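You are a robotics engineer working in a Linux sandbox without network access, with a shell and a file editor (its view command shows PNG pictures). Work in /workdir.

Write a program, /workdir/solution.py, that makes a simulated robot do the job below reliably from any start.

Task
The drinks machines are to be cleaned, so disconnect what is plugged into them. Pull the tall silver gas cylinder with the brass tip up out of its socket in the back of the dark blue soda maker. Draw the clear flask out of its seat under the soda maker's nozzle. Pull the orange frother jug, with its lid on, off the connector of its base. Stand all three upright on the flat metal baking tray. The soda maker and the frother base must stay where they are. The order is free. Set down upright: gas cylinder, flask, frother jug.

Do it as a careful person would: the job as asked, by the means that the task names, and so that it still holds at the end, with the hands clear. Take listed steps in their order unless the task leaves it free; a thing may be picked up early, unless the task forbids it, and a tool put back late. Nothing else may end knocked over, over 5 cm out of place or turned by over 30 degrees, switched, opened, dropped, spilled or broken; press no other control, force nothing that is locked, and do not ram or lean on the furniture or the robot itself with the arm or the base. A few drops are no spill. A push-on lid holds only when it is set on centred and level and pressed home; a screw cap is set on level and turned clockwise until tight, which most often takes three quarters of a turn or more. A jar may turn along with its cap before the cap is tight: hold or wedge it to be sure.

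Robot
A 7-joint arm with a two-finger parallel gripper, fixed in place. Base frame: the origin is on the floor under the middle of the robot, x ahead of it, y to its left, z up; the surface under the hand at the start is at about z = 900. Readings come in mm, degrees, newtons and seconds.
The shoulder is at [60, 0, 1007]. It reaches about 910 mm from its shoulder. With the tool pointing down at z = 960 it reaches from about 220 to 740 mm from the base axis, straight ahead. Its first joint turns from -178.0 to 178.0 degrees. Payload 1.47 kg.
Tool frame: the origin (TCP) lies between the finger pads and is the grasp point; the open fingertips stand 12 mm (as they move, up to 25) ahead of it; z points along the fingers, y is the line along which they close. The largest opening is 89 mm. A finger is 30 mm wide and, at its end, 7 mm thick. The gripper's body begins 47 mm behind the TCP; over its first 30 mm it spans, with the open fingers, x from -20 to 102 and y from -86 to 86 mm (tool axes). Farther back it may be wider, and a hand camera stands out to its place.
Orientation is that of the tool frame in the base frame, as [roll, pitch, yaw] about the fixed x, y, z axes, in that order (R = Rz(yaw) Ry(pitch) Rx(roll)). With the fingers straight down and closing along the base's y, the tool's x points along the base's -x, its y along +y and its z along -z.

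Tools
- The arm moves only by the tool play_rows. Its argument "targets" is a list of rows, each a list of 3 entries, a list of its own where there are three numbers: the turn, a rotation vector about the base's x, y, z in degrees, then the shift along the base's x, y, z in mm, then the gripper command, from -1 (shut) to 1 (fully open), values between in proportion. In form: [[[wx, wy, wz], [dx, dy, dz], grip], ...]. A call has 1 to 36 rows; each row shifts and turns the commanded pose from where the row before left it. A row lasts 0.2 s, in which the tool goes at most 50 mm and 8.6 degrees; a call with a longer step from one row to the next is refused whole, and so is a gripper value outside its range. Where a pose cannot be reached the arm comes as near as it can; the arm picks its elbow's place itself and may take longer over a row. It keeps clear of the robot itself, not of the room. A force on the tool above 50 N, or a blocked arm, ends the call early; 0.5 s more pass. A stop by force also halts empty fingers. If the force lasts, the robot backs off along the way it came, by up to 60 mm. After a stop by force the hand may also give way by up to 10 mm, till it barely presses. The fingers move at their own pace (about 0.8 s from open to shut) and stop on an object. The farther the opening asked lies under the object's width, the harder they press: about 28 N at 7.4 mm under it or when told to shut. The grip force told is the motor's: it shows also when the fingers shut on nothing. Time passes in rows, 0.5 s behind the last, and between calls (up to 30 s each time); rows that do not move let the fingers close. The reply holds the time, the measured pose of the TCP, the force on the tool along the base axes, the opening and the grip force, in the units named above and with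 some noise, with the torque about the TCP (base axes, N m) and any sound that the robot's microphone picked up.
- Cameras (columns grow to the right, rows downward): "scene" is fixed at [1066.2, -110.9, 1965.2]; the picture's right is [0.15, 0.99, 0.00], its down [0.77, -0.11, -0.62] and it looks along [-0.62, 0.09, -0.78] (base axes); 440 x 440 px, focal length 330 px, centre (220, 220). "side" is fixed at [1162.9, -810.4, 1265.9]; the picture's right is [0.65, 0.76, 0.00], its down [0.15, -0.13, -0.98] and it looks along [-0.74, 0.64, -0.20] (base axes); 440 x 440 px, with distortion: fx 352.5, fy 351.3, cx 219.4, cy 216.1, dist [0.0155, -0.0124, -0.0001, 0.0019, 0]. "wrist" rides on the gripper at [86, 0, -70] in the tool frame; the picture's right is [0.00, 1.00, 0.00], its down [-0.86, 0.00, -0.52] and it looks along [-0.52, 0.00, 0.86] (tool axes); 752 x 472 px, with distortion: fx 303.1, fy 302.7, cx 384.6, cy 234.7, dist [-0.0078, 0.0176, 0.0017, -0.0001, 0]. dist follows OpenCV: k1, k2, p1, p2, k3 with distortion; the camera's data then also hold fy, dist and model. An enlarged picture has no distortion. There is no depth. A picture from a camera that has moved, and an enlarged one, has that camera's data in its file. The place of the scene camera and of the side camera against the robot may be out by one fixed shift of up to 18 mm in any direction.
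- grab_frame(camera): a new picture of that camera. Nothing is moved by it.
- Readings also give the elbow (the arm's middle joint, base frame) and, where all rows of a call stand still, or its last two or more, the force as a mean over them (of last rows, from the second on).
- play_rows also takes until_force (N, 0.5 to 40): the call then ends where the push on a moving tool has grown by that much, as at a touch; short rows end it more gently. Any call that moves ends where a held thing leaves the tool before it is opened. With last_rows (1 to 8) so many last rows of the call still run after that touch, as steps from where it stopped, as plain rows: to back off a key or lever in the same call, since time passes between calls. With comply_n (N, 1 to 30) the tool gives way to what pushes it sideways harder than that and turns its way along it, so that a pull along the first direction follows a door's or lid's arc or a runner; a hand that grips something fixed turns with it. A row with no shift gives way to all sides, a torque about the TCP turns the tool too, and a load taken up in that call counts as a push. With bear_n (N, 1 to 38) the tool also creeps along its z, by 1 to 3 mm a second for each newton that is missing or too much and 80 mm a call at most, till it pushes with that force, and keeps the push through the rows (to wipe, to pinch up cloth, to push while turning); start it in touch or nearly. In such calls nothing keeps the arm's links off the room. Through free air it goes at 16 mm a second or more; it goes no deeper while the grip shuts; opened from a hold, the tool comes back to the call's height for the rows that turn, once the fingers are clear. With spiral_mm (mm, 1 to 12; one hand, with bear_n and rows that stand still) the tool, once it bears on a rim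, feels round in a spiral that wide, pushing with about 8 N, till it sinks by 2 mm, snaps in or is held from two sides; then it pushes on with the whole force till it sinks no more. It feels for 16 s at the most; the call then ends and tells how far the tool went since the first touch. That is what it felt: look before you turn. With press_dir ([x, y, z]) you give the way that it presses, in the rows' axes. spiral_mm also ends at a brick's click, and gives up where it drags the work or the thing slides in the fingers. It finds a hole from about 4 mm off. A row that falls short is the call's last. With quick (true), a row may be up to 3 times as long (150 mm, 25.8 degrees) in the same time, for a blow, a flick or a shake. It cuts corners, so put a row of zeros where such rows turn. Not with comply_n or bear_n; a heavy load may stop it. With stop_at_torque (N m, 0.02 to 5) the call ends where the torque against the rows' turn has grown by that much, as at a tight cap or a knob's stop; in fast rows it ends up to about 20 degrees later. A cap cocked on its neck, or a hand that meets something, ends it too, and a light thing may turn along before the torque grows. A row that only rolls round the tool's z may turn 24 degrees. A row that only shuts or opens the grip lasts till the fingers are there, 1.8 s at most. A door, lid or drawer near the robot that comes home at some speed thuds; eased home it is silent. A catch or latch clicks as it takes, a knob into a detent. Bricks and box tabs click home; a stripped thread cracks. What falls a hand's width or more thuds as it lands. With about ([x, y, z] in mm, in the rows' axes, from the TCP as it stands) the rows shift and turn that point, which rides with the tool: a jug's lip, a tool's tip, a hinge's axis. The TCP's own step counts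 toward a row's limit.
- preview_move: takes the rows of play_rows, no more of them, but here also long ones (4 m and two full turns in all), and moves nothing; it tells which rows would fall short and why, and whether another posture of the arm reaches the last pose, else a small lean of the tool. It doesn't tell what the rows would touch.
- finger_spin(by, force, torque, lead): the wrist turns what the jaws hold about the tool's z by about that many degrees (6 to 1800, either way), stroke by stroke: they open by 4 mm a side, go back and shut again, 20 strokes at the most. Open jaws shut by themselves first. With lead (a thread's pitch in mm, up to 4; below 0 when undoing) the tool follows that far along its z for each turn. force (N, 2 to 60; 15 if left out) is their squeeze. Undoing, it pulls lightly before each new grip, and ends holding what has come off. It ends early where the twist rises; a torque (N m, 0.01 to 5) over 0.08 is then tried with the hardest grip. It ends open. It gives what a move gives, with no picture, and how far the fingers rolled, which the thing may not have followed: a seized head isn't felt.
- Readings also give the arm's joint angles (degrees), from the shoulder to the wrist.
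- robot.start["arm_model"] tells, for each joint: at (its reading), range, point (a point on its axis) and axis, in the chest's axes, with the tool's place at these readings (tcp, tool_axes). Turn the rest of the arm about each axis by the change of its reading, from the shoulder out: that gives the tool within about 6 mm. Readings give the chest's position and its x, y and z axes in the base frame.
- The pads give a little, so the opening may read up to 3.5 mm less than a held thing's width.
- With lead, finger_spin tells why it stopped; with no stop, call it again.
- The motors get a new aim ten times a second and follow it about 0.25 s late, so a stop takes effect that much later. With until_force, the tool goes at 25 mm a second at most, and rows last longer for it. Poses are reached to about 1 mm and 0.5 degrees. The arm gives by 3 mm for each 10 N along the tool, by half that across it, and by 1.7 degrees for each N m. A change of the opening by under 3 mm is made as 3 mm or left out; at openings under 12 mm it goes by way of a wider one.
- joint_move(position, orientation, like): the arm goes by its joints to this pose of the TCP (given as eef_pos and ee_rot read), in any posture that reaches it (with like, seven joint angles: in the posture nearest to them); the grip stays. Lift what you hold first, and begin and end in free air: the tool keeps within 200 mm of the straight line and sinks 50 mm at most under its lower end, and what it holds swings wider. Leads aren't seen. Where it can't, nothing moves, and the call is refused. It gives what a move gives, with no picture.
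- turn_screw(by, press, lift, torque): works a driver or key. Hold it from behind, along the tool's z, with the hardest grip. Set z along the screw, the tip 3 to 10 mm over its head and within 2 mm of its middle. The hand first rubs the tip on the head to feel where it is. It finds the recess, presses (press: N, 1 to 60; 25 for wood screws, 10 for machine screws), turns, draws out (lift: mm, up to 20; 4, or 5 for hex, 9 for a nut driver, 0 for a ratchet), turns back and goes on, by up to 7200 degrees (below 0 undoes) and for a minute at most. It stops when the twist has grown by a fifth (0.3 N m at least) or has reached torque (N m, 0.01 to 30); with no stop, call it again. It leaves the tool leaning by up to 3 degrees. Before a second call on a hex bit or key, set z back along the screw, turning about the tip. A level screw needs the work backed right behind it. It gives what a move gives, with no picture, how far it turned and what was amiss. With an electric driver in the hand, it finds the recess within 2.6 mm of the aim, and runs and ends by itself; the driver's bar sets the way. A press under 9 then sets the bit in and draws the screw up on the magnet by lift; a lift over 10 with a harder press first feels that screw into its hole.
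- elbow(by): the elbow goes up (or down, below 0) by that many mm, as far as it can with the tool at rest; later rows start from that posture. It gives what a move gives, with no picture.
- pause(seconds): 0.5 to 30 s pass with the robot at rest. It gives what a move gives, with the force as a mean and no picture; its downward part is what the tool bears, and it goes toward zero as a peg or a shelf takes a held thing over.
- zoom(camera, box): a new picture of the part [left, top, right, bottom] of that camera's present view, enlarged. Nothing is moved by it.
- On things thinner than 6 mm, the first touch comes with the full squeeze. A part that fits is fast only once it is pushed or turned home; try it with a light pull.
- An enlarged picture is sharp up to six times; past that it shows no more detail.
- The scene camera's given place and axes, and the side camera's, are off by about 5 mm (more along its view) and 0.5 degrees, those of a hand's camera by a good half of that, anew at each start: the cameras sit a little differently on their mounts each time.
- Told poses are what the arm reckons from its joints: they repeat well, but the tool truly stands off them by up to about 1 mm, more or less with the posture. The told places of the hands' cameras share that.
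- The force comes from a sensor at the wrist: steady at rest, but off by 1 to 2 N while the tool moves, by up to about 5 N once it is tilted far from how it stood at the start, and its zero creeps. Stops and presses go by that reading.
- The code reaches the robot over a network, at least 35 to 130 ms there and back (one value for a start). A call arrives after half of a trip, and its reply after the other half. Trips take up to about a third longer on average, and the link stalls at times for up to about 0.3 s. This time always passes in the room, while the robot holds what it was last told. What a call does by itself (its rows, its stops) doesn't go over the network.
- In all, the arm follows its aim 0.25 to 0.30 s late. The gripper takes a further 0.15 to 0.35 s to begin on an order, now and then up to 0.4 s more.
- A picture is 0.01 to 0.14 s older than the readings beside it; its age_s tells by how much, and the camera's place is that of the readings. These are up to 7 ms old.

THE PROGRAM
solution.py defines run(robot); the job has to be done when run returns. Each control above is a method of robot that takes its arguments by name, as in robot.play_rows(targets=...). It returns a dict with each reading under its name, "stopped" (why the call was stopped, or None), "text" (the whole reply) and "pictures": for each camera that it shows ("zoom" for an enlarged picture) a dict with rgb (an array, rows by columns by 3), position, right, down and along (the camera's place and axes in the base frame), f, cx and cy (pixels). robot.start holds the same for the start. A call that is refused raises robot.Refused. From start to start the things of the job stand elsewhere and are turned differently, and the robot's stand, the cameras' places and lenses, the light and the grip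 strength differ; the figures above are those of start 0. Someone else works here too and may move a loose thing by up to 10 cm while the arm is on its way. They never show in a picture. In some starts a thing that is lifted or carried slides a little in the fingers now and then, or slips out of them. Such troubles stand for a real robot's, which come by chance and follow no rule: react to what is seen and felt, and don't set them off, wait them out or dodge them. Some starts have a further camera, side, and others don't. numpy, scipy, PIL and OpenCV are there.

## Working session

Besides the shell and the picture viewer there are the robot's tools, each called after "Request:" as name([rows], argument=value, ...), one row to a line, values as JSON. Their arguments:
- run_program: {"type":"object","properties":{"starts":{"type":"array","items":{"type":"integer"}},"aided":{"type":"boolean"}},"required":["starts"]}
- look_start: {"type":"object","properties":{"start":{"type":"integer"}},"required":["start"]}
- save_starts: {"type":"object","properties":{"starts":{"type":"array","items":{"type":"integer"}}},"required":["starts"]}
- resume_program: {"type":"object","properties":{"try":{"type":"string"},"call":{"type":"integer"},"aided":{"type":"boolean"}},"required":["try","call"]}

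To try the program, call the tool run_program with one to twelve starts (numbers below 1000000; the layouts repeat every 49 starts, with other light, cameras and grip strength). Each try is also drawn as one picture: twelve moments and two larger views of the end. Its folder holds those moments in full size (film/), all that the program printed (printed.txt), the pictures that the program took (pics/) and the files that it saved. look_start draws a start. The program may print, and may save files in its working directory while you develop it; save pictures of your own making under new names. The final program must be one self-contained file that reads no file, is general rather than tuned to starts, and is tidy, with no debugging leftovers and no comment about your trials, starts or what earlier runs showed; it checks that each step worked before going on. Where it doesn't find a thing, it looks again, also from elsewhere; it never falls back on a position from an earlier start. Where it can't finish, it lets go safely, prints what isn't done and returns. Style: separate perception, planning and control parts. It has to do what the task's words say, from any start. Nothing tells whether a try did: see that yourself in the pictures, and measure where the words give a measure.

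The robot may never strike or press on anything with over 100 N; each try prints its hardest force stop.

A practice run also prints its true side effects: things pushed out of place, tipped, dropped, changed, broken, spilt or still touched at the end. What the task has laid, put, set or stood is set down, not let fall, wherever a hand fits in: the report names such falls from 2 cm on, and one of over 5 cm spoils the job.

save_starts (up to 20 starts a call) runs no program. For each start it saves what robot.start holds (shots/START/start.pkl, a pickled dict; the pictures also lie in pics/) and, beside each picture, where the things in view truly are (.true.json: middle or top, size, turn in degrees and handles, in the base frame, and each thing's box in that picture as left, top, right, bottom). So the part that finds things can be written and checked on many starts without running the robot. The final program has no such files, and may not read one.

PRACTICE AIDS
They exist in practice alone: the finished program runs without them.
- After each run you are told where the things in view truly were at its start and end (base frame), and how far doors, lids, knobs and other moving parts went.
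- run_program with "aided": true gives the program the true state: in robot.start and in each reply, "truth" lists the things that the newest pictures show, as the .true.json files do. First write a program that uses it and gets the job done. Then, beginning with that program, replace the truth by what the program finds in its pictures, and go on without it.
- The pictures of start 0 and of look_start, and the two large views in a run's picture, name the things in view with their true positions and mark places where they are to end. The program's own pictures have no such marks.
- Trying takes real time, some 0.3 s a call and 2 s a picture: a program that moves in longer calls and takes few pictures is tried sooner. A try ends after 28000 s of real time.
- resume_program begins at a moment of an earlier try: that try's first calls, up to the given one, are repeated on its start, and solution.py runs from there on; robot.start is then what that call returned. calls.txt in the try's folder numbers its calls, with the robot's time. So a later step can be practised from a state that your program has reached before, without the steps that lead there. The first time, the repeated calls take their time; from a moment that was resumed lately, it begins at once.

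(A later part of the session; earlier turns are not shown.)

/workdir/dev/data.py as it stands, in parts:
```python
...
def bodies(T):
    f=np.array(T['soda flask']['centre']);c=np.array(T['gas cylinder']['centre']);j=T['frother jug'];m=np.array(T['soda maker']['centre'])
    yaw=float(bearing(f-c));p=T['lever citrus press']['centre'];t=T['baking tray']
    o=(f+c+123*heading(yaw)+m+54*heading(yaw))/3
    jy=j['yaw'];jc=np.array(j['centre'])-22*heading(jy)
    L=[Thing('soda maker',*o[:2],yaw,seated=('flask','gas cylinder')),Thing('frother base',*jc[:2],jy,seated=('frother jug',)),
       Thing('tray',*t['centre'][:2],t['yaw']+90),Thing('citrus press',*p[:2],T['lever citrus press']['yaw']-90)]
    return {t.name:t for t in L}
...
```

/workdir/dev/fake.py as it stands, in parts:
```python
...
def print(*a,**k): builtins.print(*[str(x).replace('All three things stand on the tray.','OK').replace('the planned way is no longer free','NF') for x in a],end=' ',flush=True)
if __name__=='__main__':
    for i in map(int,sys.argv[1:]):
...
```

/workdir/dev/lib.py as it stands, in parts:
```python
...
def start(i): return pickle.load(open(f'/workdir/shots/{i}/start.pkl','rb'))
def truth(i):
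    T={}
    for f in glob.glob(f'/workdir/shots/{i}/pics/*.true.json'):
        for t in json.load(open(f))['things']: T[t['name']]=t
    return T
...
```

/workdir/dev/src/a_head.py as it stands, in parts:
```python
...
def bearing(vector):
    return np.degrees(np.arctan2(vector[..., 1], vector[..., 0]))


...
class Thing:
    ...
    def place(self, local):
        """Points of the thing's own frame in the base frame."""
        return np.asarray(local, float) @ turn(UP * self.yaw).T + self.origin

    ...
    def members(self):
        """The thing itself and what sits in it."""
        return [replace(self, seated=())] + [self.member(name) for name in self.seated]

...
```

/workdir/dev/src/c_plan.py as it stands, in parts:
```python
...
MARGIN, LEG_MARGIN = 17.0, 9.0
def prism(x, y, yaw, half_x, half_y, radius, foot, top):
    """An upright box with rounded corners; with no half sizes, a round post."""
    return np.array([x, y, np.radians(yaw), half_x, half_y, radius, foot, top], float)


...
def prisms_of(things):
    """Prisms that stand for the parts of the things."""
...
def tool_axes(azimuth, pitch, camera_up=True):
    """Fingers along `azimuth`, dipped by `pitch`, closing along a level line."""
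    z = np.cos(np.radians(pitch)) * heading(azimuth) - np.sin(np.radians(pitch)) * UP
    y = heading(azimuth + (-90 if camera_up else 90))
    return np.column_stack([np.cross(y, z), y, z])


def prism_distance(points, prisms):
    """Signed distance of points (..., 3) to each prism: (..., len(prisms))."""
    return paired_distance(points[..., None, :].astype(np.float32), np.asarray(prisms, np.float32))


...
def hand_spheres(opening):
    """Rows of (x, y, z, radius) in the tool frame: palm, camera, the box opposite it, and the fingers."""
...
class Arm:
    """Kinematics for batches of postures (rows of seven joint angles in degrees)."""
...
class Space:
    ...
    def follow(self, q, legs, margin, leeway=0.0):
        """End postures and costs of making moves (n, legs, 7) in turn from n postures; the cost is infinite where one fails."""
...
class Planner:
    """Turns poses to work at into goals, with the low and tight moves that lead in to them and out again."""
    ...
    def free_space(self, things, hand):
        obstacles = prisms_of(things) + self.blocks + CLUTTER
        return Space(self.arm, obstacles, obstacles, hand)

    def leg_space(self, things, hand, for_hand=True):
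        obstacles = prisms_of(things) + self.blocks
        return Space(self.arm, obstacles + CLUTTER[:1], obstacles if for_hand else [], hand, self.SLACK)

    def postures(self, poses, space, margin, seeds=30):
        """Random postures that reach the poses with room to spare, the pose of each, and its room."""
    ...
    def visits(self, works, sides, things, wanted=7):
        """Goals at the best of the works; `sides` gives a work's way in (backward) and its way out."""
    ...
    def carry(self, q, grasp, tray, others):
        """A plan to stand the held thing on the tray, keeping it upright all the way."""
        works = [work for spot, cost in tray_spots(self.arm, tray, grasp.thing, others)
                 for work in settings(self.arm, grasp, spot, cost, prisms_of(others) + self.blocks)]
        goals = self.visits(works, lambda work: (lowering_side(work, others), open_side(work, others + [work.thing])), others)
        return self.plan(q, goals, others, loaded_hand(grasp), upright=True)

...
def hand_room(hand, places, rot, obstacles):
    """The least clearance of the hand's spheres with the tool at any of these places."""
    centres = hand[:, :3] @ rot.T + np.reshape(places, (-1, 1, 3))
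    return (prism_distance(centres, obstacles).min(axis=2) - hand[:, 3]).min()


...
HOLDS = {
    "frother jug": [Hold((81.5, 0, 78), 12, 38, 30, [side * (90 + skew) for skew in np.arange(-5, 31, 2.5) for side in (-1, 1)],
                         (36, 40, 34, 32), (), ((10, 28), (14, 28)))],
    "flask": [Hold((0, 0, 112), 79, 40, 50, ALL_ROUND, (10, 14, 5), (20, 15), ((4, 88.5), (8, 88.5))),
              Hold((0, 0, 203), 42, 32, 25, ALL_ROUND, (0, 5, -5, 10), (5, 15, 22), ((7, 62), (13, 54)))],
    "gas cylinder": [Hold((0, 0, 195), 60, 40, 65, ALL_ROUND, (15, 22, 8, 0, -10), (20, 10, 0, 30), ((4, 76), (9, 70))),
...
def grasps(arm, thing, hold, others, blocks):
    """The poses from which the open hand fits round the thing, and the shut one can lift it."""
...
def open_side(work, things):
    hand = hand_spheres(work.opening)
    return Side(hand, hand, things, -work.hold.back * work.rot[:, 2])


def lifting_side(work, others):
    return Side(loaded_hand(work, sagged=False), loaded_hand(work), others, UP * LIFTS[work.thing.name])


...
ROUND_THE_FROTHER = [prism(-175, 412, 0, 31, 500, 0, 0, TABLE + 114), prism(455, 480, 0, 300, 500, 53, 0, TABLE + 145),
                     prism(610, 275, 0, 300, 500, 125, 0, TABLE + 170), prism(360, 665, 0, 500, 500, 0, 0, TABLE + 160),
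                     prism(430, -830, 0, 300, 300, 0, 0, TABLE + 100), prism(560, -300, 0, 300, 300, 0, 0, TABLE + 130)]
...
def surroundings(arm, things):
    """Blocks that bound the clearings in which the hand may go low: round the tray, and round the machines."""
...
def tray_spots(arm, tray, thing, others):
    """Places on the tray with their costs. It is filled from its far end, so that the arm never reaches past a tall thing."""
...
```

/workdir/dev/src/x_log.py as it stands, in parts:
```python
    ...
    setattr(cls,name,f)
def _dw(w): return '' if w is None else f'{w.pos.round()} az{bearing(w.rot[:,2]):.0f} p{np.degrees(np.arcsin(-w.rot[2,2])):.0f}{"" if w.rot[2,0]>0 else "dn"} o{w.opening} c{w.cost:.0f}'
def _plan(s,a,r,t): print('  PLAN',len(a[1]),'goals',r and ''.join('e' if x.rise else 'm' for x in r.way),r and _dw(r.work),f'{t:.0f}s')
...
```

```bash
cd /workdir && grep -v "see " runs/020_start14/printed.txt | grep -A22 -m1 "== grip" | cut -c1-150; grep -v "see " runs/020_start13/printed.txt | grep -A70 "== fetch gas" | grep -A16 "== grip" | cut -c1-150
```

```text
== grip [361s]
 #24 pause  t100.1 [499.7, 581.3, 1007.5] F [0.2, -0.4, -0.3] T [0.06, -0.06, 0.06] w 28.0 0.0  
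 #25 rows3 [0 0 0] [0 0 0]  t101.7 [499.6, 581.4, 1007.2] F [-0.5, -0.2, -0.3] T [0.19, -0.08, -0.01] w 12.0 25.0  
 #26 rows7 [ 0  0 25] [0 0 0]  t103.7 [500.5, 581.7, 1033.2] F [-0.2, -0.3, -4.0] T [0.37, -0.03, 0.07] w 12.0 25.0  
 #27 pause  t104.8 [500.4, 581.7, 1032.8] F [0.1, 0.0, -3.9] T [0.34, 0.01, 0.02] w 12.0 25.0  
 #28 rows9 [  0   0 116] [ 0  0 13]  t107.4 [499.2, 581.4, 1148.7] F [-0.3, -0.6, -4.3] T [0.37, 0.02, 0.08] w 12.0 24.8  
== deliver [389s]
 #29 rows9 [ -92 -111  234] [ 0  0 -5]  t110.1 [408.6, 470.4, 1383.4] F [0.0, -0.1, -4.3] T [0.33, 0.0, 0.02] w 12.0 24.6  
 #30 rows27 [-146 -841  113] [  0   0 -59]  t116.3 [262.6, -371.0, 1495.9] F [0.3, -0.3, -4.1] T [0.32, -0.19, 0.01] w 12.0 25.1  
 #31 rows15 [ 265  -76 -385] [ 0  0 21]  t120.0 [527.2, -446.3, 1110.6] F [0.0, 0.0, -4.3] T [0.34, -0.11, 0.02] w 12.0 24.9  
   HELD [ 31. -55. -32.] tilt 16 yaw 112
 #34 rows6 [  0   0 -74] [0 0 0]  t124.3 [527.0, -446.3, 1036.4] F [0.1, -0.6, -3.9] T [0.41, -0.07, 0.08] w 12.0 25.1  
   HELD [ 31. -55. -30.] tilt 16 yaw 113
== lower [465s]
 #37 pause  t126.2 [527.2, -446.6, 1036.4] F [-0.2, -0.5, -3.9] T [0.4, -0.08, 0.08] w 12.0 25.2  
 #38 rows23 [  0   0 -58] [0 0 0]  t129.3 [527.5, -447.0, 1011.3] F [0.4, -0.5, -2.6] T [0.14, -0.17, 0.07] w 12.0 24.7 STOP stopped in row 13: the fo
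 #39 rows2 [ 0  0 -1] [0 0 0]  t130.4 [527.7, -446.9, 1011.2] F [-0.1, 0.2, -1.8] T [0.15, -0.11, 0.02] w 12.0 24.9  
 #40 pause  t131.4 [527.6, -446.9, 1011.2] F [0.0, 0.2, -1.3] T [0.14, -0.11, 0.03] w 12.0 25.0  
 #41 rows2 [ 0  0 -1] [0 0 0]  t132.4 [527.5, -446.6, 1010.8] F [0.2, 1.1, 0.0] T [-0.01, -0.13, -0.02] w 12.0 24.8  
 #42 pause  t133.5 [527.5, -446.6, 1010.8] F [0.4, 0.1, -0.4] T [-0.01, -0.15, 0.03] w 12.0 25.0  
 #43 rows2 [ 0  0 -1] [0 0 0]  t134.5 [527.3, -446.2, 1010.5] F [0.6, 0.7, 1.0] T [-0.09, -0.13, 0.0] w 12.0 24.6  
 #44 pause  t135.5 [527.3, -446.1, 1010.4] F [0.3, 0.7, 1.3] T [-0.1, -0.17, 0.03] w 12.0 24.6  
   HELD [ 34. -53. -31.] tilt 17 yaw 116
== grip [1114s]
 #104 pause  t296.6 [453.7, 329.6, 1116.1] F [0.4, -0.4, 1.2] T [0.0, 0.18, 0.04] w 76.4 0.0  
 #105 rows3 [0 0 0] [0 0 0]  t298.9 [453.8, 330.6, 1117.2] F [-0.2, 0.9, 4.0] T [-0.07, 0.26, 0.02] w 59.2 24.8  
 #106 rows17 [ 1  0 61] [0 0 0]  t302.9 [455.2, 329.7, 1177.9] F [0.7, -0.5, -8.2] T [-0.01, 0.22, 0.03] w 59.2 24.9  
 #107 pause  t304.0 [454.7, 330.1, 1177.7] F [1.0, 0.0, -8.4] T [-0.02, 0.23, -0.02] w 59.2 24.5  
 #108 rows7 [-40  -2  81] [0 0 6]  t306.0 [415.6, 327.9, 1258.4] F [0.5, -0.5, -8.6] T [-0.02, 0.21, 0.05] w 59.2 24.9  
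== deliver [1148s]
  PLAN 40 goals mmmm [ 394. -280. 1099.] az-15 p22 o76 c32 2s
 #109 rows10 [ -62 -312   63] [ 0  0 11]  t312.1 [353.5, 15.1, 1320.8] F [1.2, 0.1, -8.7] T [-0.08, 0.22, 0.0] w 59.2 24.9  
 #110 rows4 [-78 -69  15] [  0   0 -21]  t313.6 [274.6, -53.8, 1336.2] F [0.7, -0.4, -8.0] T [0.03, 0.29, 0.02] w 59.2 24.9  
 #111 rows6 [   3 -167  -26] [ 0  0 -4]  t316.2 [277.2, -220.1, 1311.0] F [0.7, -0.6, -7.9] T [0.07, 0.29, 0.05] w 59.2 24.3  
 #112 rows5 [116 -59 -50] [ 0  0 -1]  t317.9 [393.9, -278.9, 1260.9] F [0.7, -0.4, -7.9] T [0.05, 0.3, 0.01] w 59.2 24.6  
   HELD [  7.  -0. -87.] tilt 0 yaw 63
 #115 rows6 [  0  -1 -77] [0 0 0]  t322.6 [393.7, -279.5, 1183.7] F [0.5, 0.1, -7.9] T [0.03, 0.28, -0.03] w 59.2 25.0  
   HELD [  7.   0. -87.] tilt 1 yaw 63
== lower [1217s]
 #118 pause  t324.7 [393.8, -279.4, 1184.1] F [0.8, -0.2, -8.1] T [0.04, 0.27, 0.0] w 59.2 24.6  
```

```bash
cd /workdir && cat dev/lib.py | head -40; cat dev/feas3.py; cat dev/both.sh; grep -v "see " runs/020_start18/printed.txt | grep -B12 -A4 "TRUTH" | cut -c1-170; for d in runs/018_start* runs/019_start* runs/020_start*; do grep -m1 CHOSEN $d/printed.txt | cut -c10-55; done
```

```text
import numpy as np, cv2, json, pickle, glob
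from scipy.spatial.transform import Rotation as Ro
np.set_printoptions(precision=2,suppress=True,linewidth=150)
PTS=np.array([[60,0,0],[60,0,0],[60,0,293],[112.5,0,293],[35,0,635.5],[35,0,635.5],[-41,0,732.5]],float)+[0,0,1007]
AX=np.array([[0,0,1],[0,1,0],[0,0,1],[0,1,0],[0,0,1],[0,1,0],[0,0,1]],float)
TCP=np.array([-41,0,882.4+1007]);TR=np.diag([-1.,-1,1])
def frames(qd):
    R=np.eye(3);t=np.zeros(3);out=[(R,t)]
    for j in range(7):
        Rj=Ro.from_rotvec(np.radians(qd[j])*AX[j]).as_matrix()
        t=t+R@(PTS[j]-Rj@PTS[j]);R=R@Rj;out.append((R,t))
    return out
def proj(p,P):
    d=np.atleast_2d(P)-np.array(p['position']); z=d@np.array(p['along'])
    x=d@np.array(p['right'])/z;y=d@np.array(p['down'])/z
    if 'dist' in p:
        k1,k2,p1,p2,k3=p['dist'];r=x*x+y*y;g=1+k1*r+k2*r*r
        x,y=x*g+2*p1*x*y+p2*(r+2*x*x),y*g+p1*(r+2*y*y)+2*p2*x*y
    return np.c_[p['cx']+p['f']*x,p['cy']+p.get('fy',p['f'])*y],z
def ray(p,uv):
    uv=np.atleast_2d(np.array(uv,float))
    K=np.array([[p['f'],0,p['cx']],[0,p.get('fy',p['f']),p['cy']],[0,0,1]])
    n=cv2.undistortPoints(uv[:,None],K,np.array(p.get('dist',[0,0,0,0,0]),float))[:,0]
    d=n[:,:1]*p['right']+n[:,1:]*p['down']+np.array(p['along'])
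    return d/np.linalg.norm(d,axis=1,keepdims=True)
def load(f):
    p=json.load(open(f.replace('.png','.json')))
    p={k:(np.array(v) if isinstance(v,list) else v) for k,v in p.items()}
    p['rgb']=cv2.imread(f)[:,:,::-1].copy();return p
def start(i): return pickle.load(open(f'/workdir/shots/{i}/start.pkl','rb'))
def truth(i):
    T={}
    for f in glob.glob(f'/workdir/shots/{i}/pics/*.true.json'):
        for t in json.load(open(f))['things']: T[t['name']]=t
    return T
def grid(ims,n,out):
    h=max(i.shape[0] for i in ims);w=max(i.shape[1] for i in ims)
    ims=[cv2.copyMakeBorder(i,0,h-i.shape[0],0,w-i.shape[1],0) for i in ims]
    while len(ims)%n: ims.append(ims[0]*0)
    cv2.imwrite(out,np.vstack([np.hstack(ims[k:k+n]) for k in range(0,len(ims),n)]))
exec(open('/workdir/dev/data.py').read())
import time
def dw(w): return f'rel{wrapped(bearing(w.rot[:,2])-w.thing.yaw):.0f} p{np.degrees(np.arcsin(-w.rot[2,2])):.0f}{"" if w.rot[2,0]>0 else "dn"} o{w.opening} c{w.cost:.0f}'
for i in map(int,sys.argv[1:]):
    st=lib.start(i);arm=Arm(st);B=bodies(lib.truth(i));rng=np.random.default_rng(0);P=Planner(arm,rng);P.blocks=surroundings(arm,B)
    M={m.name:m for n,b in B.items() for m in b.members() if n!='tray'};M.pop('frother jug');o=f'{i:2d} {M["flask"].x:.0f},{M["flask"].y:.0f},{M["flask"].yaw:.0f} '
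    for name in ('flask','gas cylinder'):
        others=[v for k,v in M.items() if k!=name];things=others+[M[name]]
        for hold in HOLDS[name]:
            t=time.time();works=grasps(arm,M[name],hold,others,P.blocks)
            goals=P.visits(works,lambda w:(open_side(w,things),lifting_side(w,others)),others)
            g=min(goals,key=lambda g:g.cost+g.leg_cost) if goals else None
            o+=f'| {name[-4:]}{hold.width} {len(works)}/{len(goals)} '+(dw(g.work)+f' {g.cost+g.leg_cost:.0f}' if g else '')+f' {time.time()-t:.0f}s '
            if goals: break
        M.pop(name)
    print(o,flush=True)
#!/bin/bash
# both.sh script ids... : runs on two cores
export OMP_NUM_THREADS=1 OPENBLAS_NUM_THREADS=1
s=$1; shift; a=(); b=(); k=0
for i in "$@"; do if ((k++%2)); then b+=($i); else a+=($i); fi; done
timeout 560 python3 $s "${a[@]}" > /tmp/a.txt 2>&1 &
timeout 560 python3 $s "${b[@]}" > /tmp/b.txt 2>&1; wait
cat /tmp/a.txt /tmp/b.txt
  PLAN 24 goals mm [ 553.  581. 1009.] az-5 p32 o28 c148 9s
  PLAN 49 goals mmmm [ 499. -453.  988.] az25 p32 o28 c8 18s
  PLAN 20 goals mm [ 553.  581. 1010.] az-7 p34 o28 c144 13s
  PLAN 46 goals mmmm [ 499. -452.  989.] az23 p34 o28 c8 25s
  CHOSEN ('[ 553.  581. 1009.] az-5 p32 o28 c148', 328, '[ 499. -453.  988.] az25 p32 o28 c8', 324) 102s
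 #12 rows3 [0 0 0] [0 0 0]  t71.9 [405.7, 436.8, 1275.6] F [0.0, -0.1, 0.2] T [-0.05, 0.01, -0.03] w 28.3 0.0  
 #13 rows6 [-155  108  -11] [14 -9 -9]  t73.9 [250.7, 544.7, 1264.4] F [0.1, 0.1, 0.2] T [-0.07, 0.0, -0.06] w 28.3 0.1  
 #14 rows10 [ 262   28 -168] [-11   3 -20]  t76.5 [512.9, 572.0, 1096.2] F [-0.1, 0.0, 0.5] T [-0.06, 0.01, -0.05] w 28.3 0.1  
 #17 rows6 [  8  11 -66] [0 0 0]  t81.4 [520.6, 583.0, 1030.0] F [0.2, -0.1, 0.4] T [-0.05, 0.02, -0.04] w 28.3 0.0  
 #20 rows11 [ 32  -2 -20] [0 0 0]  t85.9 [552.2, 581.7, 1010.1] F [0.3, 0.1, 0.4] T [-0.06, 0.04, -0.07] w 28.3 0.0  
== grip [322s]
 #23 pause  t88.2 [552.1, 581.7, 1010.1] F [0.1, 0.0, 0.2] T [-0.06, 0.0, -0.06] w 28.3 0.1  
   TRUTH frother jug [560.0, 522.0, 987.0] 90.0 -> [564.0, 523.0, 989.0] 91.0 tilt 2
 #24 rows3 [0 0 0] [0 0 0]  t91.0 [552.7, 582.2, 1009.6] F [0.1, -0.3, -0.4] T [0.26, 0.04, -0.02] w 12.0 28.0  
 #25 rows7 [ 0 -1 25] [0 0 0]  t93.8 [552.1, 579.7, 1034.9] F [0.2, 0.0, -3.7] T [0.26, 0.05, -0.05] w 12.0 27.4  
 #26 pause  t94.8 [552.2, 579.7, 1035.1] F [0.2, 0.1, -3.7] T [0.24, 0.07, -0.08] w 12.0 27.9  
 #27 rows7 [ -7 -24  86] [0 0 0]  t96.8 [544.5, 556.3, 1121.0] F [0.6, 0.0, -3.8] T [0.24, 0.07, -0.06] w 12.0 28.0  
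('[ 551.  628. 1010.] az-3 p34 o28 c170', 725,
('[ 549.  582. 1010.] az-6 p36 o28 c133', 373,
None 39s
('[ 498.  530. 1010.] az-5 p34 o28 c132', 307,
('[ 555.  635. 1007.] az-2 p32 o28 c174', 479,
('[ 498.  631. 1010.] az-3 p34 o28 c154', 451,
('[ 546.  584. 1010.] az-4 p34 o28 c133', 471,
('[ 450.  581. 1010.] az-5 p34 o28 c132', 384,
('[ 500.  582. 1007.] az-5 p32 o28 c110', 261,
('[ 553.  531. 1008.] az-5 p36 o28 c103', 414,
('[ 449.  581. 1010.] az-3 p36 o28 c123', 312,
('[ 453.  580. 1008.] az-5 p34 o28 c109', 319,
('[ 500.  581. 1008.] az-5 p34 o28 c109', 361,
('[ 453.  633. 1008.] az-5 p36 o28 c123', 503,
('[ 496.  583. 1010.] az-3 p34 o28 c132', 278,
('[ 448.  583. 1010.] az-3 p34 o28 c132', 344,
('[ 553.  581. 1009.] az-5 p32 o28 c148', 328,
('[ 452.  583. 1008.] az-8 p36 o28 c104', 397,
('[ 504.  533. 1008.] az-5 p36 o28 c103', 312,
('[ 548.  582. 1009.] az-1 p32 o28 c147', 277,
('[ 498.  581. 1010.] az-3 p36 o28 c123', 392,
```

```bash
cd /workdir && cat dev/data.py | head -30; cat > dev/jugtab.py <<'E'
exec(open('/workdir/dev/data.py').read())
jug=Thing('frother jug',500,500,90,924);base=Thing('frother base',500,500,90)
own=prisms_of([jug]);body=own[:2];blocks=[b+prism(500,500,0,0,0,0,0,0) for b in ROUND_THE_FROTHER]
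for z in (72,78,84):
  for pitch in (28,34,42,50):
    print('z',z,'pitch',pitch,end=': ')
    for skew in (0,5,10,15,20,30):
        o=[]
        for sgn in (1,):
            best=None
            for ahead in range(16,-20,-1):
                rot=tool_axes(90-(90+skew),pitch);pos=jug.place((81.5,0,z))-ahead*rot[:,2]
                r=hand_room(hand_spheres(26),[pos-b*rot[:,2] for b in (0,10,20,35)],rot,own)
                if r>1.5: best=ahead
                else:
                    H=hand_spheres(26);d=prism_distance(H[:,:3]@rot.T+pos,own)-H[:,3:];k,j=np.unravel_index(d.argmin(),d.shape);break
            print(f's{skew}:{best}({H[k,1]:.0f},{H[k,2]:.0f};{j})',end=' ')
    print()
E
python3 dev/jugtab.py; ls runs/020_start14/film runs/020_start14/pics | tr '\n' ' ' | cut -c1-900
```

```text
import sys,os,pickle,glob; sys.path.insert(0,'/workdir/dev')
import numpy as np, cv2, lib
exec('\n'.join(open(f'/workdir/dev/src/{p}.py').read() for p in ('a_head','b_see','c_plan')))
def bodies(T):
    f=np.array(T['soda flask']['centre']);c=np.array(T['gas cylinder']['centre']);j=T['frother jug'];m=np.array(T['soda maker']['centre'])
    yaw=float(bearing(f-c));p=T['lever citrus press']['centre'];t=T['baking tray']
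    o=(f+c+123*heading(yaw)+m+54*heading(yaw))/3
    jy=j['yaw'];jc=np.array(j['centre'])-22*heading(jy)
    L=[Thing('soda maker',*o[:2],yaw,seated=('flask','gas cylinder')),Thing('frother base',*jc[:2],jy,seated=('frother jug',)),
       Thing('tray',*t['centre'][:2],t['yaw']+90),Thing('citrus press',*p[:2],T['lever citrus press']['yaw']-90)]
    return {t.name:t for t in L}
def survey(d):
    D=pickle.load(open(f'/workdir/runs/{d}/data.pkl','rb'));arm=Arm(D['start'])
    return [View(s['camera'],s['picture'],arm.bulk(s['q'],hand_spheres(s['opening']))) for s in D['shots']],bodies(D['shots'][-1]['T'])
def first(i):
    st=lib.start(i);arm=Arm(st);b=arm.bulk(np.array(st['joint angles']),hand_spheres(st['gripper_width']))
    return [View(c,p,b) for c,p in st['pictures'].items()],bodies(lib.truth(i))
DEV=[i for i in range(30) if i!=23]
SUR=[f'016_start{i}' for i in (1,3,4,5,8,9)]
def overlay(v,B,sc=2,crop=None,pad=20,patches=False):
    im=cv2.resize(v.rgb[:,:,::-1],None,fx=sc,fy=sc,interpolation=cv2.INTER_CUBIC);box=None
    for n,t in B.items():
        s=v.sight(t,[o for o in B.values() if o is not t],3000);uv=(v.project(t.place(s.outline))+0.5)*sc-0.5
        for p in uv: cv2.circle(im,tuple((p*8).round().astype(int)),8,(255,0,255),-1,cv2.LINE_AA,3)
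        if patches:
            for p in (v.project(t.place(s.patches))+0.5)*sc: cv2.circle(im,tuple(p.astype(int)),1,(0,255,255),-1)
        if n==crop and len(uv): box=np.maximum(uv.min(0)-pad,0).astype(int),(uv.max(0)+pad).astype(int)
    return im if box is None else im[box[0][1]:box[1][1],box[0][0]:box[1][0]]
def calibrated(d):
    V,B=survey(d);W=[v for v in V if v.camera=='wrist'];E=Estimate()
z 72 pitch 28: s0:12(58,-50;0) s5:4(58,-50;0) s10:-3(58,-50;0) s15:-11(58,-50;0) s20:-17(39,-36;0) s30:-10(20,7;0) 
z 72 pitch 34: s0:16(58,-50;0) s5:8(58,-50;0) s10:0(58,-50;0) s15:-8(58,-50;0) s20:-15(58,-50;0) s30:-10(20,7;0) 
z 72 pitch 42: s0:None(58,-50;0) s5:14(58,-50;0) s10:5(58,-50;0) s15:-3(58,-50;0) s20:-6(16,20;5) s30:-6(16,20;5) 
z 72 pitch 50: s0:None(58,-50;0) s5:None(58,-50;0) s10:14(58,-50;0) s15:4(58,-50;0) s20:-4(16,20;5) s30:-4(16,20;5) 
z 78 pitch 28: s0:12(58,-50;0) s5:4(58,-50;0) s10:-3(58,-50;0) s15:-11(58,-50;0) s20:-17(39,-36;0) s30:-10(20,7;0) 
z 78 pitch 34: s0:16(58,-50;0) s5:8(58,-50;0) s10:0(58,-50;0) s15:-8(58,-50;0) s20:-15(58,-50;0) s30:-10(20,7;0) 
z 78 pitch 42: s0:None(58,-50;0) s5:None(20,-9;4) s10:5(58,-50;0) s15:-3(58,-50;0) s20:-11(58,-50;0) s30:-11(20,7;0) 
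z 78 pitch 50: s0:None(58,-50;0) s5:None(58,-50;0) s10:None(20,-9;4) s15:None(20,-9;4) s20:None(20,-9;4) s30:-12(16,20;5) 
z 84 pitch 28: s0:None(20,7;4) s5:None(20,7;4) s10:None(20,7;4) s15:None(20,7;4) s20:-17(39,-36;0) s30:-10(20,7;0) 
z 84 pitch 34: s0:None(20,7;4) s5:None(20,7;4) s10:None(20,7;4) s15:None(20,7;4) s20:None(20,7;4) s30:-10(20,7;0) 
z 84 pitch 42: s0:None(58,-50;0) s5:None(20,7;4) s10:None(20,7;4) s15:None(20,7;4) s20:None(20,7;4) s30:12(20,7;4) 
z 84 pitch 50: s0:None(20,-9;4) s5:None(20,-9;4) s10:None(20,7;4) s15:None(20,7;4) s20:None(20,7;4) s30:None(20,7;4) 
runs/020_start14/film: 00_0s.png 01_39s.png 02_84s.png 03_98s.png 04_120s.png 05_145s.png 06_188s.png 07_217s.png 08_243s.png 09_277s.png 10_302s.png 11_330s.png  runs/020_start14/pics: 000_scene.json 000_scene.png 000_side.json 000_side.png 000_wrist.json 000_wrist.png 006_scene.json 006_scene.png 007_wrist.json 007_wrist.png 011_scene.json 011_scene.png 012_wrist.json 012_wrist.png 014_scene.json 014_scene.png 015_wrist.json 015_wrist.png 021_scene.json 021_scene.png 022_wrist.json 022_wrist.png 025_scene.json 025_scene.png 026_wrist.json 026_wrist.png 028_scene.json 028_scene.png 029_wrist.json 029_wrist.png 041_scene.json 041_scene.png 042_wrist.json 042_wrist.png 044_scene.json 044_scene.png 045_wrist.json 045_wrist.png 055_scene.json 055_scene.png 056_wrist.json 056_wrist.png 062_scene.json 062_scene.png 063_wrist.json 063_wrist.png 070_scene.json 070_scene.png 071_wrist.json 071_w
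```

```bash
cd /workdir && cat dev/feas4.py; cat > dev/hard.py <<'E'
exec(open('/workdir/dev/data.py').read())
import time
def dw(w): return f'az{bearing(w.rot[:,2]):.0f} p{np.degrees(np.arcsin(-w.rot[2,2])):.0f}{"" if w.rot[2,0]>0 else "dn"} o{w.opening} c{w.cost:.0f}'
def scene(i):
    st=lib.start(i);arm=Arm(st);B=bodies(lib.truth(i));P=Planner(arm,np.random.default_rng(0));P.blocks=surroundings(arm,B)
    M={m.name:m for n,b in B.items() for m in b.members() if n!='tray'};tray=B['tray']
    return st,arm,B,P,M,tray
def put(arm,M,tray,name):
    o=[v for k,v in M.items() if k!=name];spot=min(tray_spots(arm,tray,M[name],o),key=lambda s:s[1])[0];M[name]=Thing(name,*spot[:2],45,spot[2])
if __name__=='__main__':
  for i in map(int,sys.argv[1:]):
    st,arm,B,P,M,tray=scene(i);put(arm,M,tray,'frother jug');put(arm,M,tray,'flask')
    name='gas cylinder';others=[v for k,v in M.items() if k!=name];things=others+[M[name]];hold=HOLDS[name][0]
    works=grasps(arm,M[name],hold,others,P.blocks)
    print(i,M[name],len(works),sorted({round(bearing(w.rot[:,2])) for w in works}))
    q,which,room=P.postures(works,P.leg_space(others,hand_spheres(40),for_hand=False),LEG_MARGIN+1,60)
    print(' with postures',Counter(round(bearing(works[k].rot[:,2])) for k in set(which)))
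    goals=P.visits(works,lambda w:(open_side(w,things),lifting_side(w,others)),others,wanted=12)
    seen=set()
    for g in goals:
        if id(g.work) in seen: continue
        seen.add(id(g.work));end=P.free_space(things,hand_spheres(40)).follow(g.posture,g.legs[None],-np.inf)[0][0]
        t=time.time();c=P.carry(end,g.work,tray,others)
        print('  ',dw(g.work),end.round(),c and (len(c.way),round(c.cost),dw(c.work)),f'{time.time()-t:.0f}s',flush=True)
E
dev/both.sh dev/hard.py 19 15 4
```

```text
# pick feasibility of the flask with the soda maker shifted about the dev layouts
exec(open('/workdir/dev/data.py').read())
import time
def dw(w): return f'rel{wrapped(bearing(w.rot[:,2])-w.thing.yaw):.0f} p{np.degrees(np.arcsin(-w.rot[2,2])):.0f}{"" if w.rot[2,0]>0 else "dn"}'
for a in sys.argv[1:]:
    i,dx,dy,dyaw=map(int,a.split(','))
    st=lib.start(i);arm=Arm(st);B=bodies(lib.truth(i));B['soda maker']=B['soda maker'].moved((dx,dy,0),dyaw);rng=np.random.default_rng(0);P=Planner(arm,rng);P.blocks=surroundings(arm,B)
    M={m.name:m for n,b in B.items() for m in b.members() if n!='tray'};M.pop('frother jug');o=f'{a} {M["flask"].x:.0f},{M["flask"].y:.0f},{M["flask"].yaw:.0f} '
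    name='flask';others=[v for k,v in M.items() if k!=name];things=others+[M[name]]
    for P.variety in (1,2):
        for hold in HOLDS[name]:
            t=time.time();works=grasps(arm,M[name],hold,others,P.blocks)
            goals=P.visits(works,lambda w:(open_side(w,things),lifting_side(w,others)),others)
            g=min(goals,key=lambda g:g.cost+g.leg_cost) if goals else None
            o+=f'| v{P.variety} {hold.width} {len(works)}/{len(goals)} '+(dw(g.work)+f' {g.cost+g.leg_cost:.0f}' if g else '')+f' {time.time()-t:.0f}s '
    print(o,flush=True)
19 Thing(name='gas cylinder', x=np.float64(369.3023831676262), y=np.float64(189.84408335106662), yaw=119.28142706105902, foot=np.float64(920.0), seated=()) 332 [64, 69, 74, 79, 84, 89, 94, 99, 104, 109, 114, 119, 124, 129, 134, 139, 144, 149, 154, 159, 164, 169, 174]
 with postures Counter({149: 18, 144: 17, 154: 16, 159: 12, 139: 11, 164: 8, 69: 6, 74: 6, 134: 5, 169: 4, 64: 2, 174: 1})
   az149 p15 o76 c50 [-152.  -32.  127.   57.  102.  163.  -99.] (15, 1079, 'az39 p15 o76 c32') 5s
   az149 p-0 o76 c59 [-148.  -24.  127.   71.  119.  159.  -79.] (6, 360, 'az39 p-0 o76 c32') 4s
   az149 p22 o76 c68 [  19.   30.  -32.   50.   63.  167. -129.] (5, 414, 'az49 p22 o76 c32') 4s
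   az144 p20dn o76 c76 [-163.  -36.  138.   42.  103.  159.   85.] (5, 388, 'az64 p20dn o76 c50') 5s
   az149 p-0dn o76 c91 [-137.  -31.  113.   83.   98.  165.   69.] (7, 446, 'az39 p-0dn o76 c32') 8s
   az154 p15 o76 c81 [-149.  -35.  123.   60.   93.  162. -112.] (5, 452, 'az44 p15 o76 c32') 3s
   az149 p22 o70 c100 [  20.   28.  -40.   54.   69.  165. -126.] (3, 438, 'az49 p22 o70 c32') 5s
   az154 p-0 o76 c80 [ 24.  27. -41.  66. 116. 161. -81.] (7, 499, 'az34 p-0 o76 c32') 5s
   az149 p20dn o76 c98 [ 19.  26. -36.  58.  66. 164.  54.] (4, 482, 'az59 p20dn o76 c32') 4s
   az144 p15 o76 c36 [-158.  -27.  141.   59.   84.  163. -110.] (5, 336, 'az44 p15 o76 c32') 4s
   az144 p8 o76 c52 [  41.   32.  -66.   75.   95.  161. -112.] (5, 441, 'az44 p8 o76 c32') 6s
   az149 p10dn o76 c90 [ 38.  34. -64.  70.  96. 162.  68.] (6, 424, 'az59 p10dn o76 c32') 6s
4 Thing(name='gas cylinder', x=np.float64(640.2986987733489), y=np.float64(325.9918506917683), yaw=-166.75948008481282, foot=np.float64(920.0), seated=()) 0 []
Traceback (most recent call last):
  File "/workdir/dev/hard.py", line 16, in <module>
    q,which,room=P.postures(works,P.leg_space(others,hand_spheres(40),for_hand=False),LEG_MARGIN+1,60)
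                 ~~~~~~~~~~^^^^^^^^^^^^^^^^^^^^^^^^^^^^^^^^^^^^^^^^^^^^^^^^^^^^^^^^^^^^^^^^^^^^^^^^^^^
  File "<string>", line 1067, in postures
  File "<string>", line 726, in solve
ValueError: operands could not be broadcast together with shapes (0,) (0,3) 
15 Thing(name='gas cylinder', x=np.float64(397.8855475417049), y=np.float64(176.78465237161834), yaw=102.22512267573575, foot=np.float64(920.0), seated=()) 302 [47, 52, 57, 62, 67, 72, 77, 82, 87, 92, 97, 102, 107, 112, 117, 122, 127, 132, 137, 142, 147, 152, 157]
 with postures Counter({62: 9, 57: 9, 147: 6, 52: 6, 152: 4, 47: 2, 157: 1})
   az62 p-0 o76 c109 [ 33. -64. -15. 148.  68.  31. -80.] (2, 274, 'az52 p-0 o76 c32') 4s
```

```bash
cd /workdir && cat > dev/feas5.py <<'E'
exec(open('/workdir/dev/hard.py').read().split("if __name__")[0])
for i in map(int,sys.argv[1:]):
    st,arm,B,P,M,tray=scene(i);put(arm,M,tray,'frother jug');put(arm,M,tray,'flask')
    name='gas cylinder';others=[v for k,v in M.items() if k!=name];things=others+[M[name]];o=f'{i:2d} {M[name].x:.0f},{M[name].y:.0f},{M[name].yaw:.0f} '
    for z in (160,195,220):
        hold=HOLDS[name][0]._replace(point=(0,0,z),sag=260-z)
        t=time.time();works=grasps(arm,M[name],hold,others,P.blocks)
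        goals=P.visits(works,lambda w:(open_side(w,things),lifting_side(w,others)),others)
        g=min(goals,key=lambda g:g.cost+g.leg_cost) if goals else None
        o+=f'| {z} {len(works)}/{len(goals)} '+(dw(g.work)+f' {g.cost+g.leg_cost:.0f}' if g else '')+f' {time.time()-t:.0f}s '
        if goals: break
    print(o,flush=True)
E
dev/both.sh dev/feas5.py 0 1 2 3 4 5 6 7 8 9 10 11 12 13 14 15 16 17 18 19 20 21 22 24 25 26 27 28 29
```

```text
 0 396,281,7 | 160 332/36 az7 p22 o76 c43 70 2s 
 2 335,68,-1 | 160 332/14 az-26 p22 o76 c43 66 2s 
 4 640,326,-167 | 160 0/0  0s | 195 0/0  0s | 220 0/0  0s 
 6 536,294,-175 | 160 14/7 az135 p8 o70 c144 185 1s 
 8 457,262,-1 | 160 330/37 az-21 p15 o76 c36 65 2s 
10 500,376,-26 | 160 257/32 az-46 p15 o76 c36 63 2s 
12 514,273,174 | 160 86/14 az139 p22 o76 c103 141 3s 
14 361,165,86 | 160 332/24 az71 p15 o76 c36 77 2s 
16 445,169,105 | 160 332/25 az60 p15 o70 c101 139 3s 
18 459,198,108 | 160 332/28 az73 p15 o76 c81 122 3s 
20 410,352,-7 | 160 309/34 az-17 p15 o76 c36 62 2s 
22 389,-3,99 | 160 19/16 az49 p-0 o70 c126 180 4s 
25 397,36,73 | 160 179/23 az63 p15 o76 c36 68 2s 
27 331,121,89 | 160 332/20 az69 p15 o76 c36 66 2s 
29 350,252,9 | 160 332/25 az24 p15 o76 c36 69 3s 
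 1 381,232,-102 | 160 240/17 az-97 p15 o76 c36 72 3s 
 3 402,347,-9 | 160 313/33 az-29 p15 o76 c36 59 2s 
 5 537,356,-174 | 160 9/13 az131 p-0 o70 c151 189 2s 
 7 331,331,-94 | 160 118/14 az-79 p15 o76 c36 72 3s 
 9 459,257,178 | 160 129/13 az153 p15 o76 c37 69 2s 
11 367,315,-10 | 160 296/28 az-35 p15 o76 c36 56 2s 
13 459,330,-30 | 160 318/40 az-40 p15 o76 c36 62 2s 
15 398,177,102 | 160 279/12 az57 p15 o70 c101 136 4s 
17 369,303,-15 | 160 295/25 az-10 p15 o76 c36 60 2s 
19 369,190,119 | 160 332/13 az149 p15 o76 c50 80 3s 
21 325,213,79 | 160 332/21 az54 p22 o76 c43 69 2s 
24 610,323,170 | 160 11/12 az120 p15 o70 c151 179 2s 
26 394,298,-80 | 160 178/24 az-55 p15 o76 c36 70 2s 
28 423,334,175 | 160 151/20 az150 p15 o76 c36 81 3s 
```

```bash
cd /workdir && grep -A12 "== fetch gas" runs/020_start15/printed.txt | cut -c1-150;  grep -A12 "== fetch flask" runs/019_start10/printed.txt | cut -c1-150; grep -h "PLAN" runs/0{18,19,20}_start*/printed.txt | grep -c None; grep -h "PLAN" runs/0{18,19,20}_start*/printed.txt | wc -l; grep "PLAN" runs/0{18,19,20}_start*/printed.txt | grep None | grep -v " 0 goals" | cut -c6-80; cat dev/fake.py
```

```text
== fetch gas cylinder [985s]
  PLAN 8 goals None None 28s
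  PLAN 28 goals mmmem [ 394.  175. 1210.] az27 p20 o44 c74 2s
  PLAN 51 goals mme [ 399. -231. 1193.] az47 p20 o44 c32 1s
  PLAN 23 goals mmmm [ 394.  173. 1210.] az42 p20 o44 c52 2s
  PLAN 48 goals mme [ 398. -230. 1193.] az42 p20 o44 c32 1s
  PLAN 18 goals mm [ 394.  173. 1209.] az42 p5 o44 c55 2s
  PLAN 44 goals mmem [ 398. -230. 1192.] az32 p5 o44 c32 2s
  CHOSEN ('[ 394.  173. 1210.] az42 p20 o44 c52', 482, '[ 398. -230. 1193.] az42 p20 o44 c32', 194) 47s
 #100 rows3 [0 0 0] [0 0 0]  t290.6 [456.9, -292.8, 1047.0] F [0.2, 0.0, 0.2] T [0.02, 0.0, -0.03] w 44.4 0.1  
 #101 rows3 [-33  21  53] [ 0  1 -7]  t291.9 [423.9, -271.4, 1099.1] F [0.5, 0.2, 1.1] T [0.13, 0.09, -0.09] w 44.4 0.1  
 #102 rows2 [ 38 -19  39] [-3  7  6]  t293.8 [461.9, -290.5, 1137.3] F [0.2, 0.0, 0.1] T [0.02, 0.0, -0.03] w 44.4 0.0  
 #103 rows21 [-251  193  580] [ 53 -32  78]  t298.8 [210.9, -96.8, 1717.8] F [0.6, 0.2, 0.2] T [0.0, -0.03, 0.04] w 44.4 0.1  
== fetch flask [349s]
  PLAN 18 goals None None 8s
  PLAN 15 goals memm [ 611.  316. 1124.] az74 p5 o62 c47 8s
  PLAN 48 goals mmm [ 597. -300. 1107.] az24 p5 o62 c50 9s
  PLAN 12 goals mmem [ 611.  316. 1123.] az74 p-0 o62 c40 8s
  PLAN 48 goals mmm [ 597. -328. 1106.] az-6 p-0 o62 c45 6s
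  PLAN 9 goals memem [ 611.  316. 1123.] az79 p-0 o62 c40 6s
  PLAN 49 goals mmmm [ 565. -300. 1106.] az19 p-0 o62 c56 3s
  CHOSEN ('[ 611.  316. 1124.] az74 p5 o62 c47', 492, '[ 597. -300. 1107.] az24 p5 o62 c50', 348) 75s
 #50 rows3 [0 0 0] [0 0 0]  t157.0 [521.0, -385.3, 1064.3] F [-0.3, 0.4, -0.1] T [-0.01, 0.0, -0.04] w 62.4 0.1  
 #51 rows23 [-364  493  391] [  0 -10  99]  t162.3 [156.8, 108.1, 1456.4] F [-0.1, 0.5, 0.1] T [-0.08, 0.0, 0.0] w 62.4 0.0  
 #52 elbow 28.38350973266097 t163.7 [156.9, 107.8, 1455.6] F [-0.1, 0.6, 0.2] T [-0.09, 0.0, 0.01] w 62.4 0.0  
   DEV 15mm part1.0 dq [3, -1, 0, 0, -3, -1, 2] q0 [85.1, -67.9, -10.0, 99.8, -1.4, 82.8, -15.4] mv [0.0, 0.0, 0.0, 0.0, 0.0, 0.0, 28.4]
36
584
018_start12/printed.txt:  PLAN 6 goals None None 5s
018_start8/printed.txt:  PLAN 47 goals None None 7s
018_start8/printed.txt:  PLAN 51 goals None None 11s
018_start8/printed.txt:  PLAN 50 goals None None 5s
018_start8/printed.txt:  PLAN 22 goals None None 3s
018_start8/printed.txt:  PLAN 35 goals None None 3s
018_start8/printed.txt:  PLAN 38 goals None None 3s
018_start8/printed.txt:  PLAN 4 goals None None 5s
018_start8/printed.txt:  PLAN 26 goals None None 3s
018_start8/printed.txt:  PLAN 39 goals None None 3s
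019_start10/printed.txt:  PLAN 18 goals None None 8s
019_start3/printed.txt:  PLAN 39 goals None None 5s
019_start3/printed.txt:  PLAN 34 goals None None 4s
019_start3/printed.txt:  PLAN 38 goals None None 4s
019_start9/printed.txt:  PLAN 49 goals None None 13s
020_start11/printed.txt:  PLAN 41 goals None None 10s
020_start13/printed.txt:  PLAN 39 goals None None 39s
020_start15/printed.txt:  PLAN 8 goals None None 28s
020_start16/printed.txt:  PLAN 37 goals None None 3s
020_start16/printed.txt:  PLAN 43 goals None None 2s
020_start17/printed.txt:  PLAN 38 goals None None 15s
020_start19/printed.txt:  PLAN 41 goals None None 5s
020_start19/printed.txt:  PLAN 39 goals None None 3s
020_start19/printed.txt:  PLAN 40 goals None None 4s
020_start19/printed.txt:  PLAN 45 goals None None 4s
020_start2/printed.txt:  PLAN 38 goals None None 10s
020_start2/printed.txt:  PLAN 17 goals None None 6s
"""Kinematic stand-in robot with a truth-fed tracker: tests plans and control logic offline."""
import sys,os,time; sys.path.insert(0,'/workdir/dev')
import lib
exec(open('/workdir/dev/data.py').read());exec(open('/workdir/dev/src/d_ctl.py').read())
def hidden(B):
    ox,oy=B['frother base'].x-510,B['frother base'].y-500;p=B['citrus press'];t=B['tray']
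    return [prism(820+ox,275+oy,0,0,0,125,900,1080),prism(680+ox,483+oy,0,10,0,55,900,1050),prism(335+ox,900+oy,0,30,485,0,900,1013),prism(385+ox,610+oy,0,25,25,0,900,990),
      prism(520+ox,770+oy,0,0,0,100,900,1060),prism(680+ox,-120+oy,0,0,50,38,900,995),prism(620+ox,85+oy,0,0,0,88,900,920),prism(t.x,t.y,t.yaw,135,195,0,880,900)]
class Fake:
    class Refused(Exception): pass
    def __init__(s,i):
        st=lib.start(i);s.start={**st,'pictures':{}};s.arm=Arm(st);s.q=np.array(st['joint angles']);s.w=st['gripper_width'];s.t=0;s.job=None
        s.B=bodies(lib.truth(i));s.hid=hidden(s.B);s.sp=Space(s.arm,[],[],hand_spheres(40));s.rng=np.random.default_rng(i);s.reset()
        s.start['eef_pos'],s.start['ee_rot']=s.reply()['eef_pos'],s.reply()['ee_rot']
    def reset(s): s.held=0;s.dist=0;s.mh=99;s.mk=99
    def reply(s,stopped=None):
        pos,rot=s.arm.pose(s.q);L=s.job and s.job.load;f=0
        if L:
            foot=L.grasp.thing.foot+pos[2]-L.grasp.pos[2];f=-WEIGHTS[L.name]+4*max(0,903-foot)
        return {'joint angles':s.q,'eef_pos':pos,'ee_rot':Rotation.from_matrix(rot).as_euler('xyz',degrees=True),'ft_force':[0,0,f],'gripper_width':s.w,'stopped':stopped}
    def tick(s,t,d=0):
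        s.t+=t
        if s.job.load: s.held+=t;s.dist+=d
    def do(s,mv):
        J=s.job;hand=loaded_hand(J.load.grasp,False) if J.load else hand_spheres(s.w);n=1 if mv[6] else int(move_length(mv)//25)+1
        A=Space(s.arm,s.hid,s.hid,hand);K=Space(s.arm,prisms_of(J.obstacles()),[],hand)
        for k in range(n):
            q,part,_=s.sp.sweep(s.q,mv/n,-999,10)
            if part[0]<1 and not mv[6]: q=s.arm.solve(s.q,s.arm.pose(s.q)[0]+mv[:3]/n,turn(mv[3:6]/n)@s.arm.pose(s.q)[1],8)[0]
            s.q=q[0];s.mk=min(s.mk,K.clearance(s.q)[0])
            if not(J.load and s.reply()['ft_force'][2]>-99 and J.load.grasp.thing.foot+s.arm.pose(s.q)[0][2]-J.load.grasp.pos[2]<925): 
                c=A.clearance(s.q)[0]
                if c<s.mh:
                    s.mh=c;s.who=''
                    if c<15: k=np.argmin([Space(s.arm,[h],[h],hand).clearance(s.q)[0] for h in s.hid]);s.who=f'({"spinner glassjug rail plug bowl glasses plate tray".split()[k]},{"arm" if Space(s.arm,[s.hid[k]],[],hand).clearance(s.q)[0]<c+.1 else "hand"},{"L" if J.load else ""}{s.arm.pose(s.q)[0].round().astype(int).tolist()})'
        pos,rot=s.arm.pose(s.q);s.q=s.arm.solve(s.q+s.rng.normal(0,0.4,7)*(move_length(mv)>60),pos,rot)[0][0]
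    def play_rows(s,targets,until_force=None):
        mv=np.r_[np.sum([r[1] for r in targets],axis=0),np.sum([r[0] for r in targets],axis=0),0].astype(float);g=targets[-1][2];stopped=None;L=s.job.load
        if not mv.any(): s.w=(g+1)*44.5 if g>-1 else s.job._grasp.hold.width
        else:
            if L and until_force and mv[2]<0:
                room=L.grasp.thing.foot+s.arm.pose(s.q)[0][2]-L.grasp.pos[2]-903
                if -mv[2]>room: mv*=room/-mv[2];stopped='force'
            s.do(mv)
        s.tick(0.7+max(0.2*len(targets),np.linalg.norm(mv[:3])/25 if until_force else 0),np.linalg.norm(mv[:3]));return s.reply(stopped)
    def elbow(s,by): s.do(np.r_[np.zeros(6),by-np.sign(by)*s.rng.uniform(0,min(6,abs(by)/2))]);s.tick(2.5);return s.reply()
    def pause(s,seconds): s.tick(1.1);return s.reply()
class J(Job):
    def search(s,views):
        s.driver.robot.job=s;s.sought=[];s.tracker.handle_rating=1
        for b in s.driver.robot.B.values(): s.tracker.put(b,0.5,0.3);s.tracker.close_views[b.name]=0 if os.environ.get('LOOK') else 2
        s.take_in([])
    def watch(s,cameras=0):
        s.driver.robot.tick(2)
        for n in s.tracker.things: s.tracker.close_views[n]+=np.linalg.norm(s.tracker.things[n].origin-s.driver.pos)<520
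        return []
    def grip(s,g): s._grasp=g;super().grip(g)
    def fetch(s,n):
        s.driver.robot.reset();s._t=time.time();super().fetch(n);s._p=time.time()-s._t
    def deliver(s):
        L=s.load;r=s.driver.robot;t=time.time();super().deliver();w=L.grasp
        if not s.load: print(f'| {L.name[-4:]} w{w.hold.width} rel{wrapped(bearing(w.rot[:,2])-w.thing.yaw):.0f} p{np.degrees(np.arcsin(-w.rot[2,2])):.0f}{"" if w.rot[2,0]>0 else "dn"} {r.held:.0f}s {r.dist:.0f}mm h{r.mh:.0f}{r.who} k{r.mk:.0f} [{s._p:.0f}+{time.time()-t:.0f}]',end=' ')
_tr=Planner.transfer
def tr(s,*a):
    r=_tr(s,*a)
    if r: print(f'<{r[0].cost:.0f}+{r[1].cost:.0f}>')
    return r
Planner.transfer=tr
_sf=Planner.still_free
def sf(s,q,plan,things,hand):
    r=_sf(s,q,plan,things,hand)
    if not r:
        mv=moves_through(*s.arm.pose(q),plan.way+plan.legs);F=s.free_space(things,hand);L=s.leg_space(things,hand,False)
        for k,m in enumerate(mv):
            if not m.any(): continue
            sp,mg=(F,MARGIN) if k<len(plan.way) else (L,LEG_MARGIN);q0=q;q,part,_=sp.sweep(q,m,mg,4.5)
            if part[0]<1: print(f'\n   NF move {k}/{len(plan.way)} {m.round().astype(int).tolist()} part {part[0]} room {sp.clearance(q0)[0]:.1f}->{sp.clearance(q)[0]:.1f} free-part {sp.sweep(q0,m,-99)[1][0]} q{q[0].round().astype(int).tolist()} gain {s.arm.elbow(q)[2][0]:.2f}\n');break
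    return r
Planner.still_free=sf
import builtins
def print(*a,**k): builtins.print(*[str(x).replace('All three things stand on the tray.','OK').replace('the planned way is no longer free','NF') for x in a],end=' ',flush=True)
if __name__=='__main__':
    for i in map(int,sys.argv[1:]):
        print(f'{i:2d}');J(Fake(i)).run();builtins.print()
```

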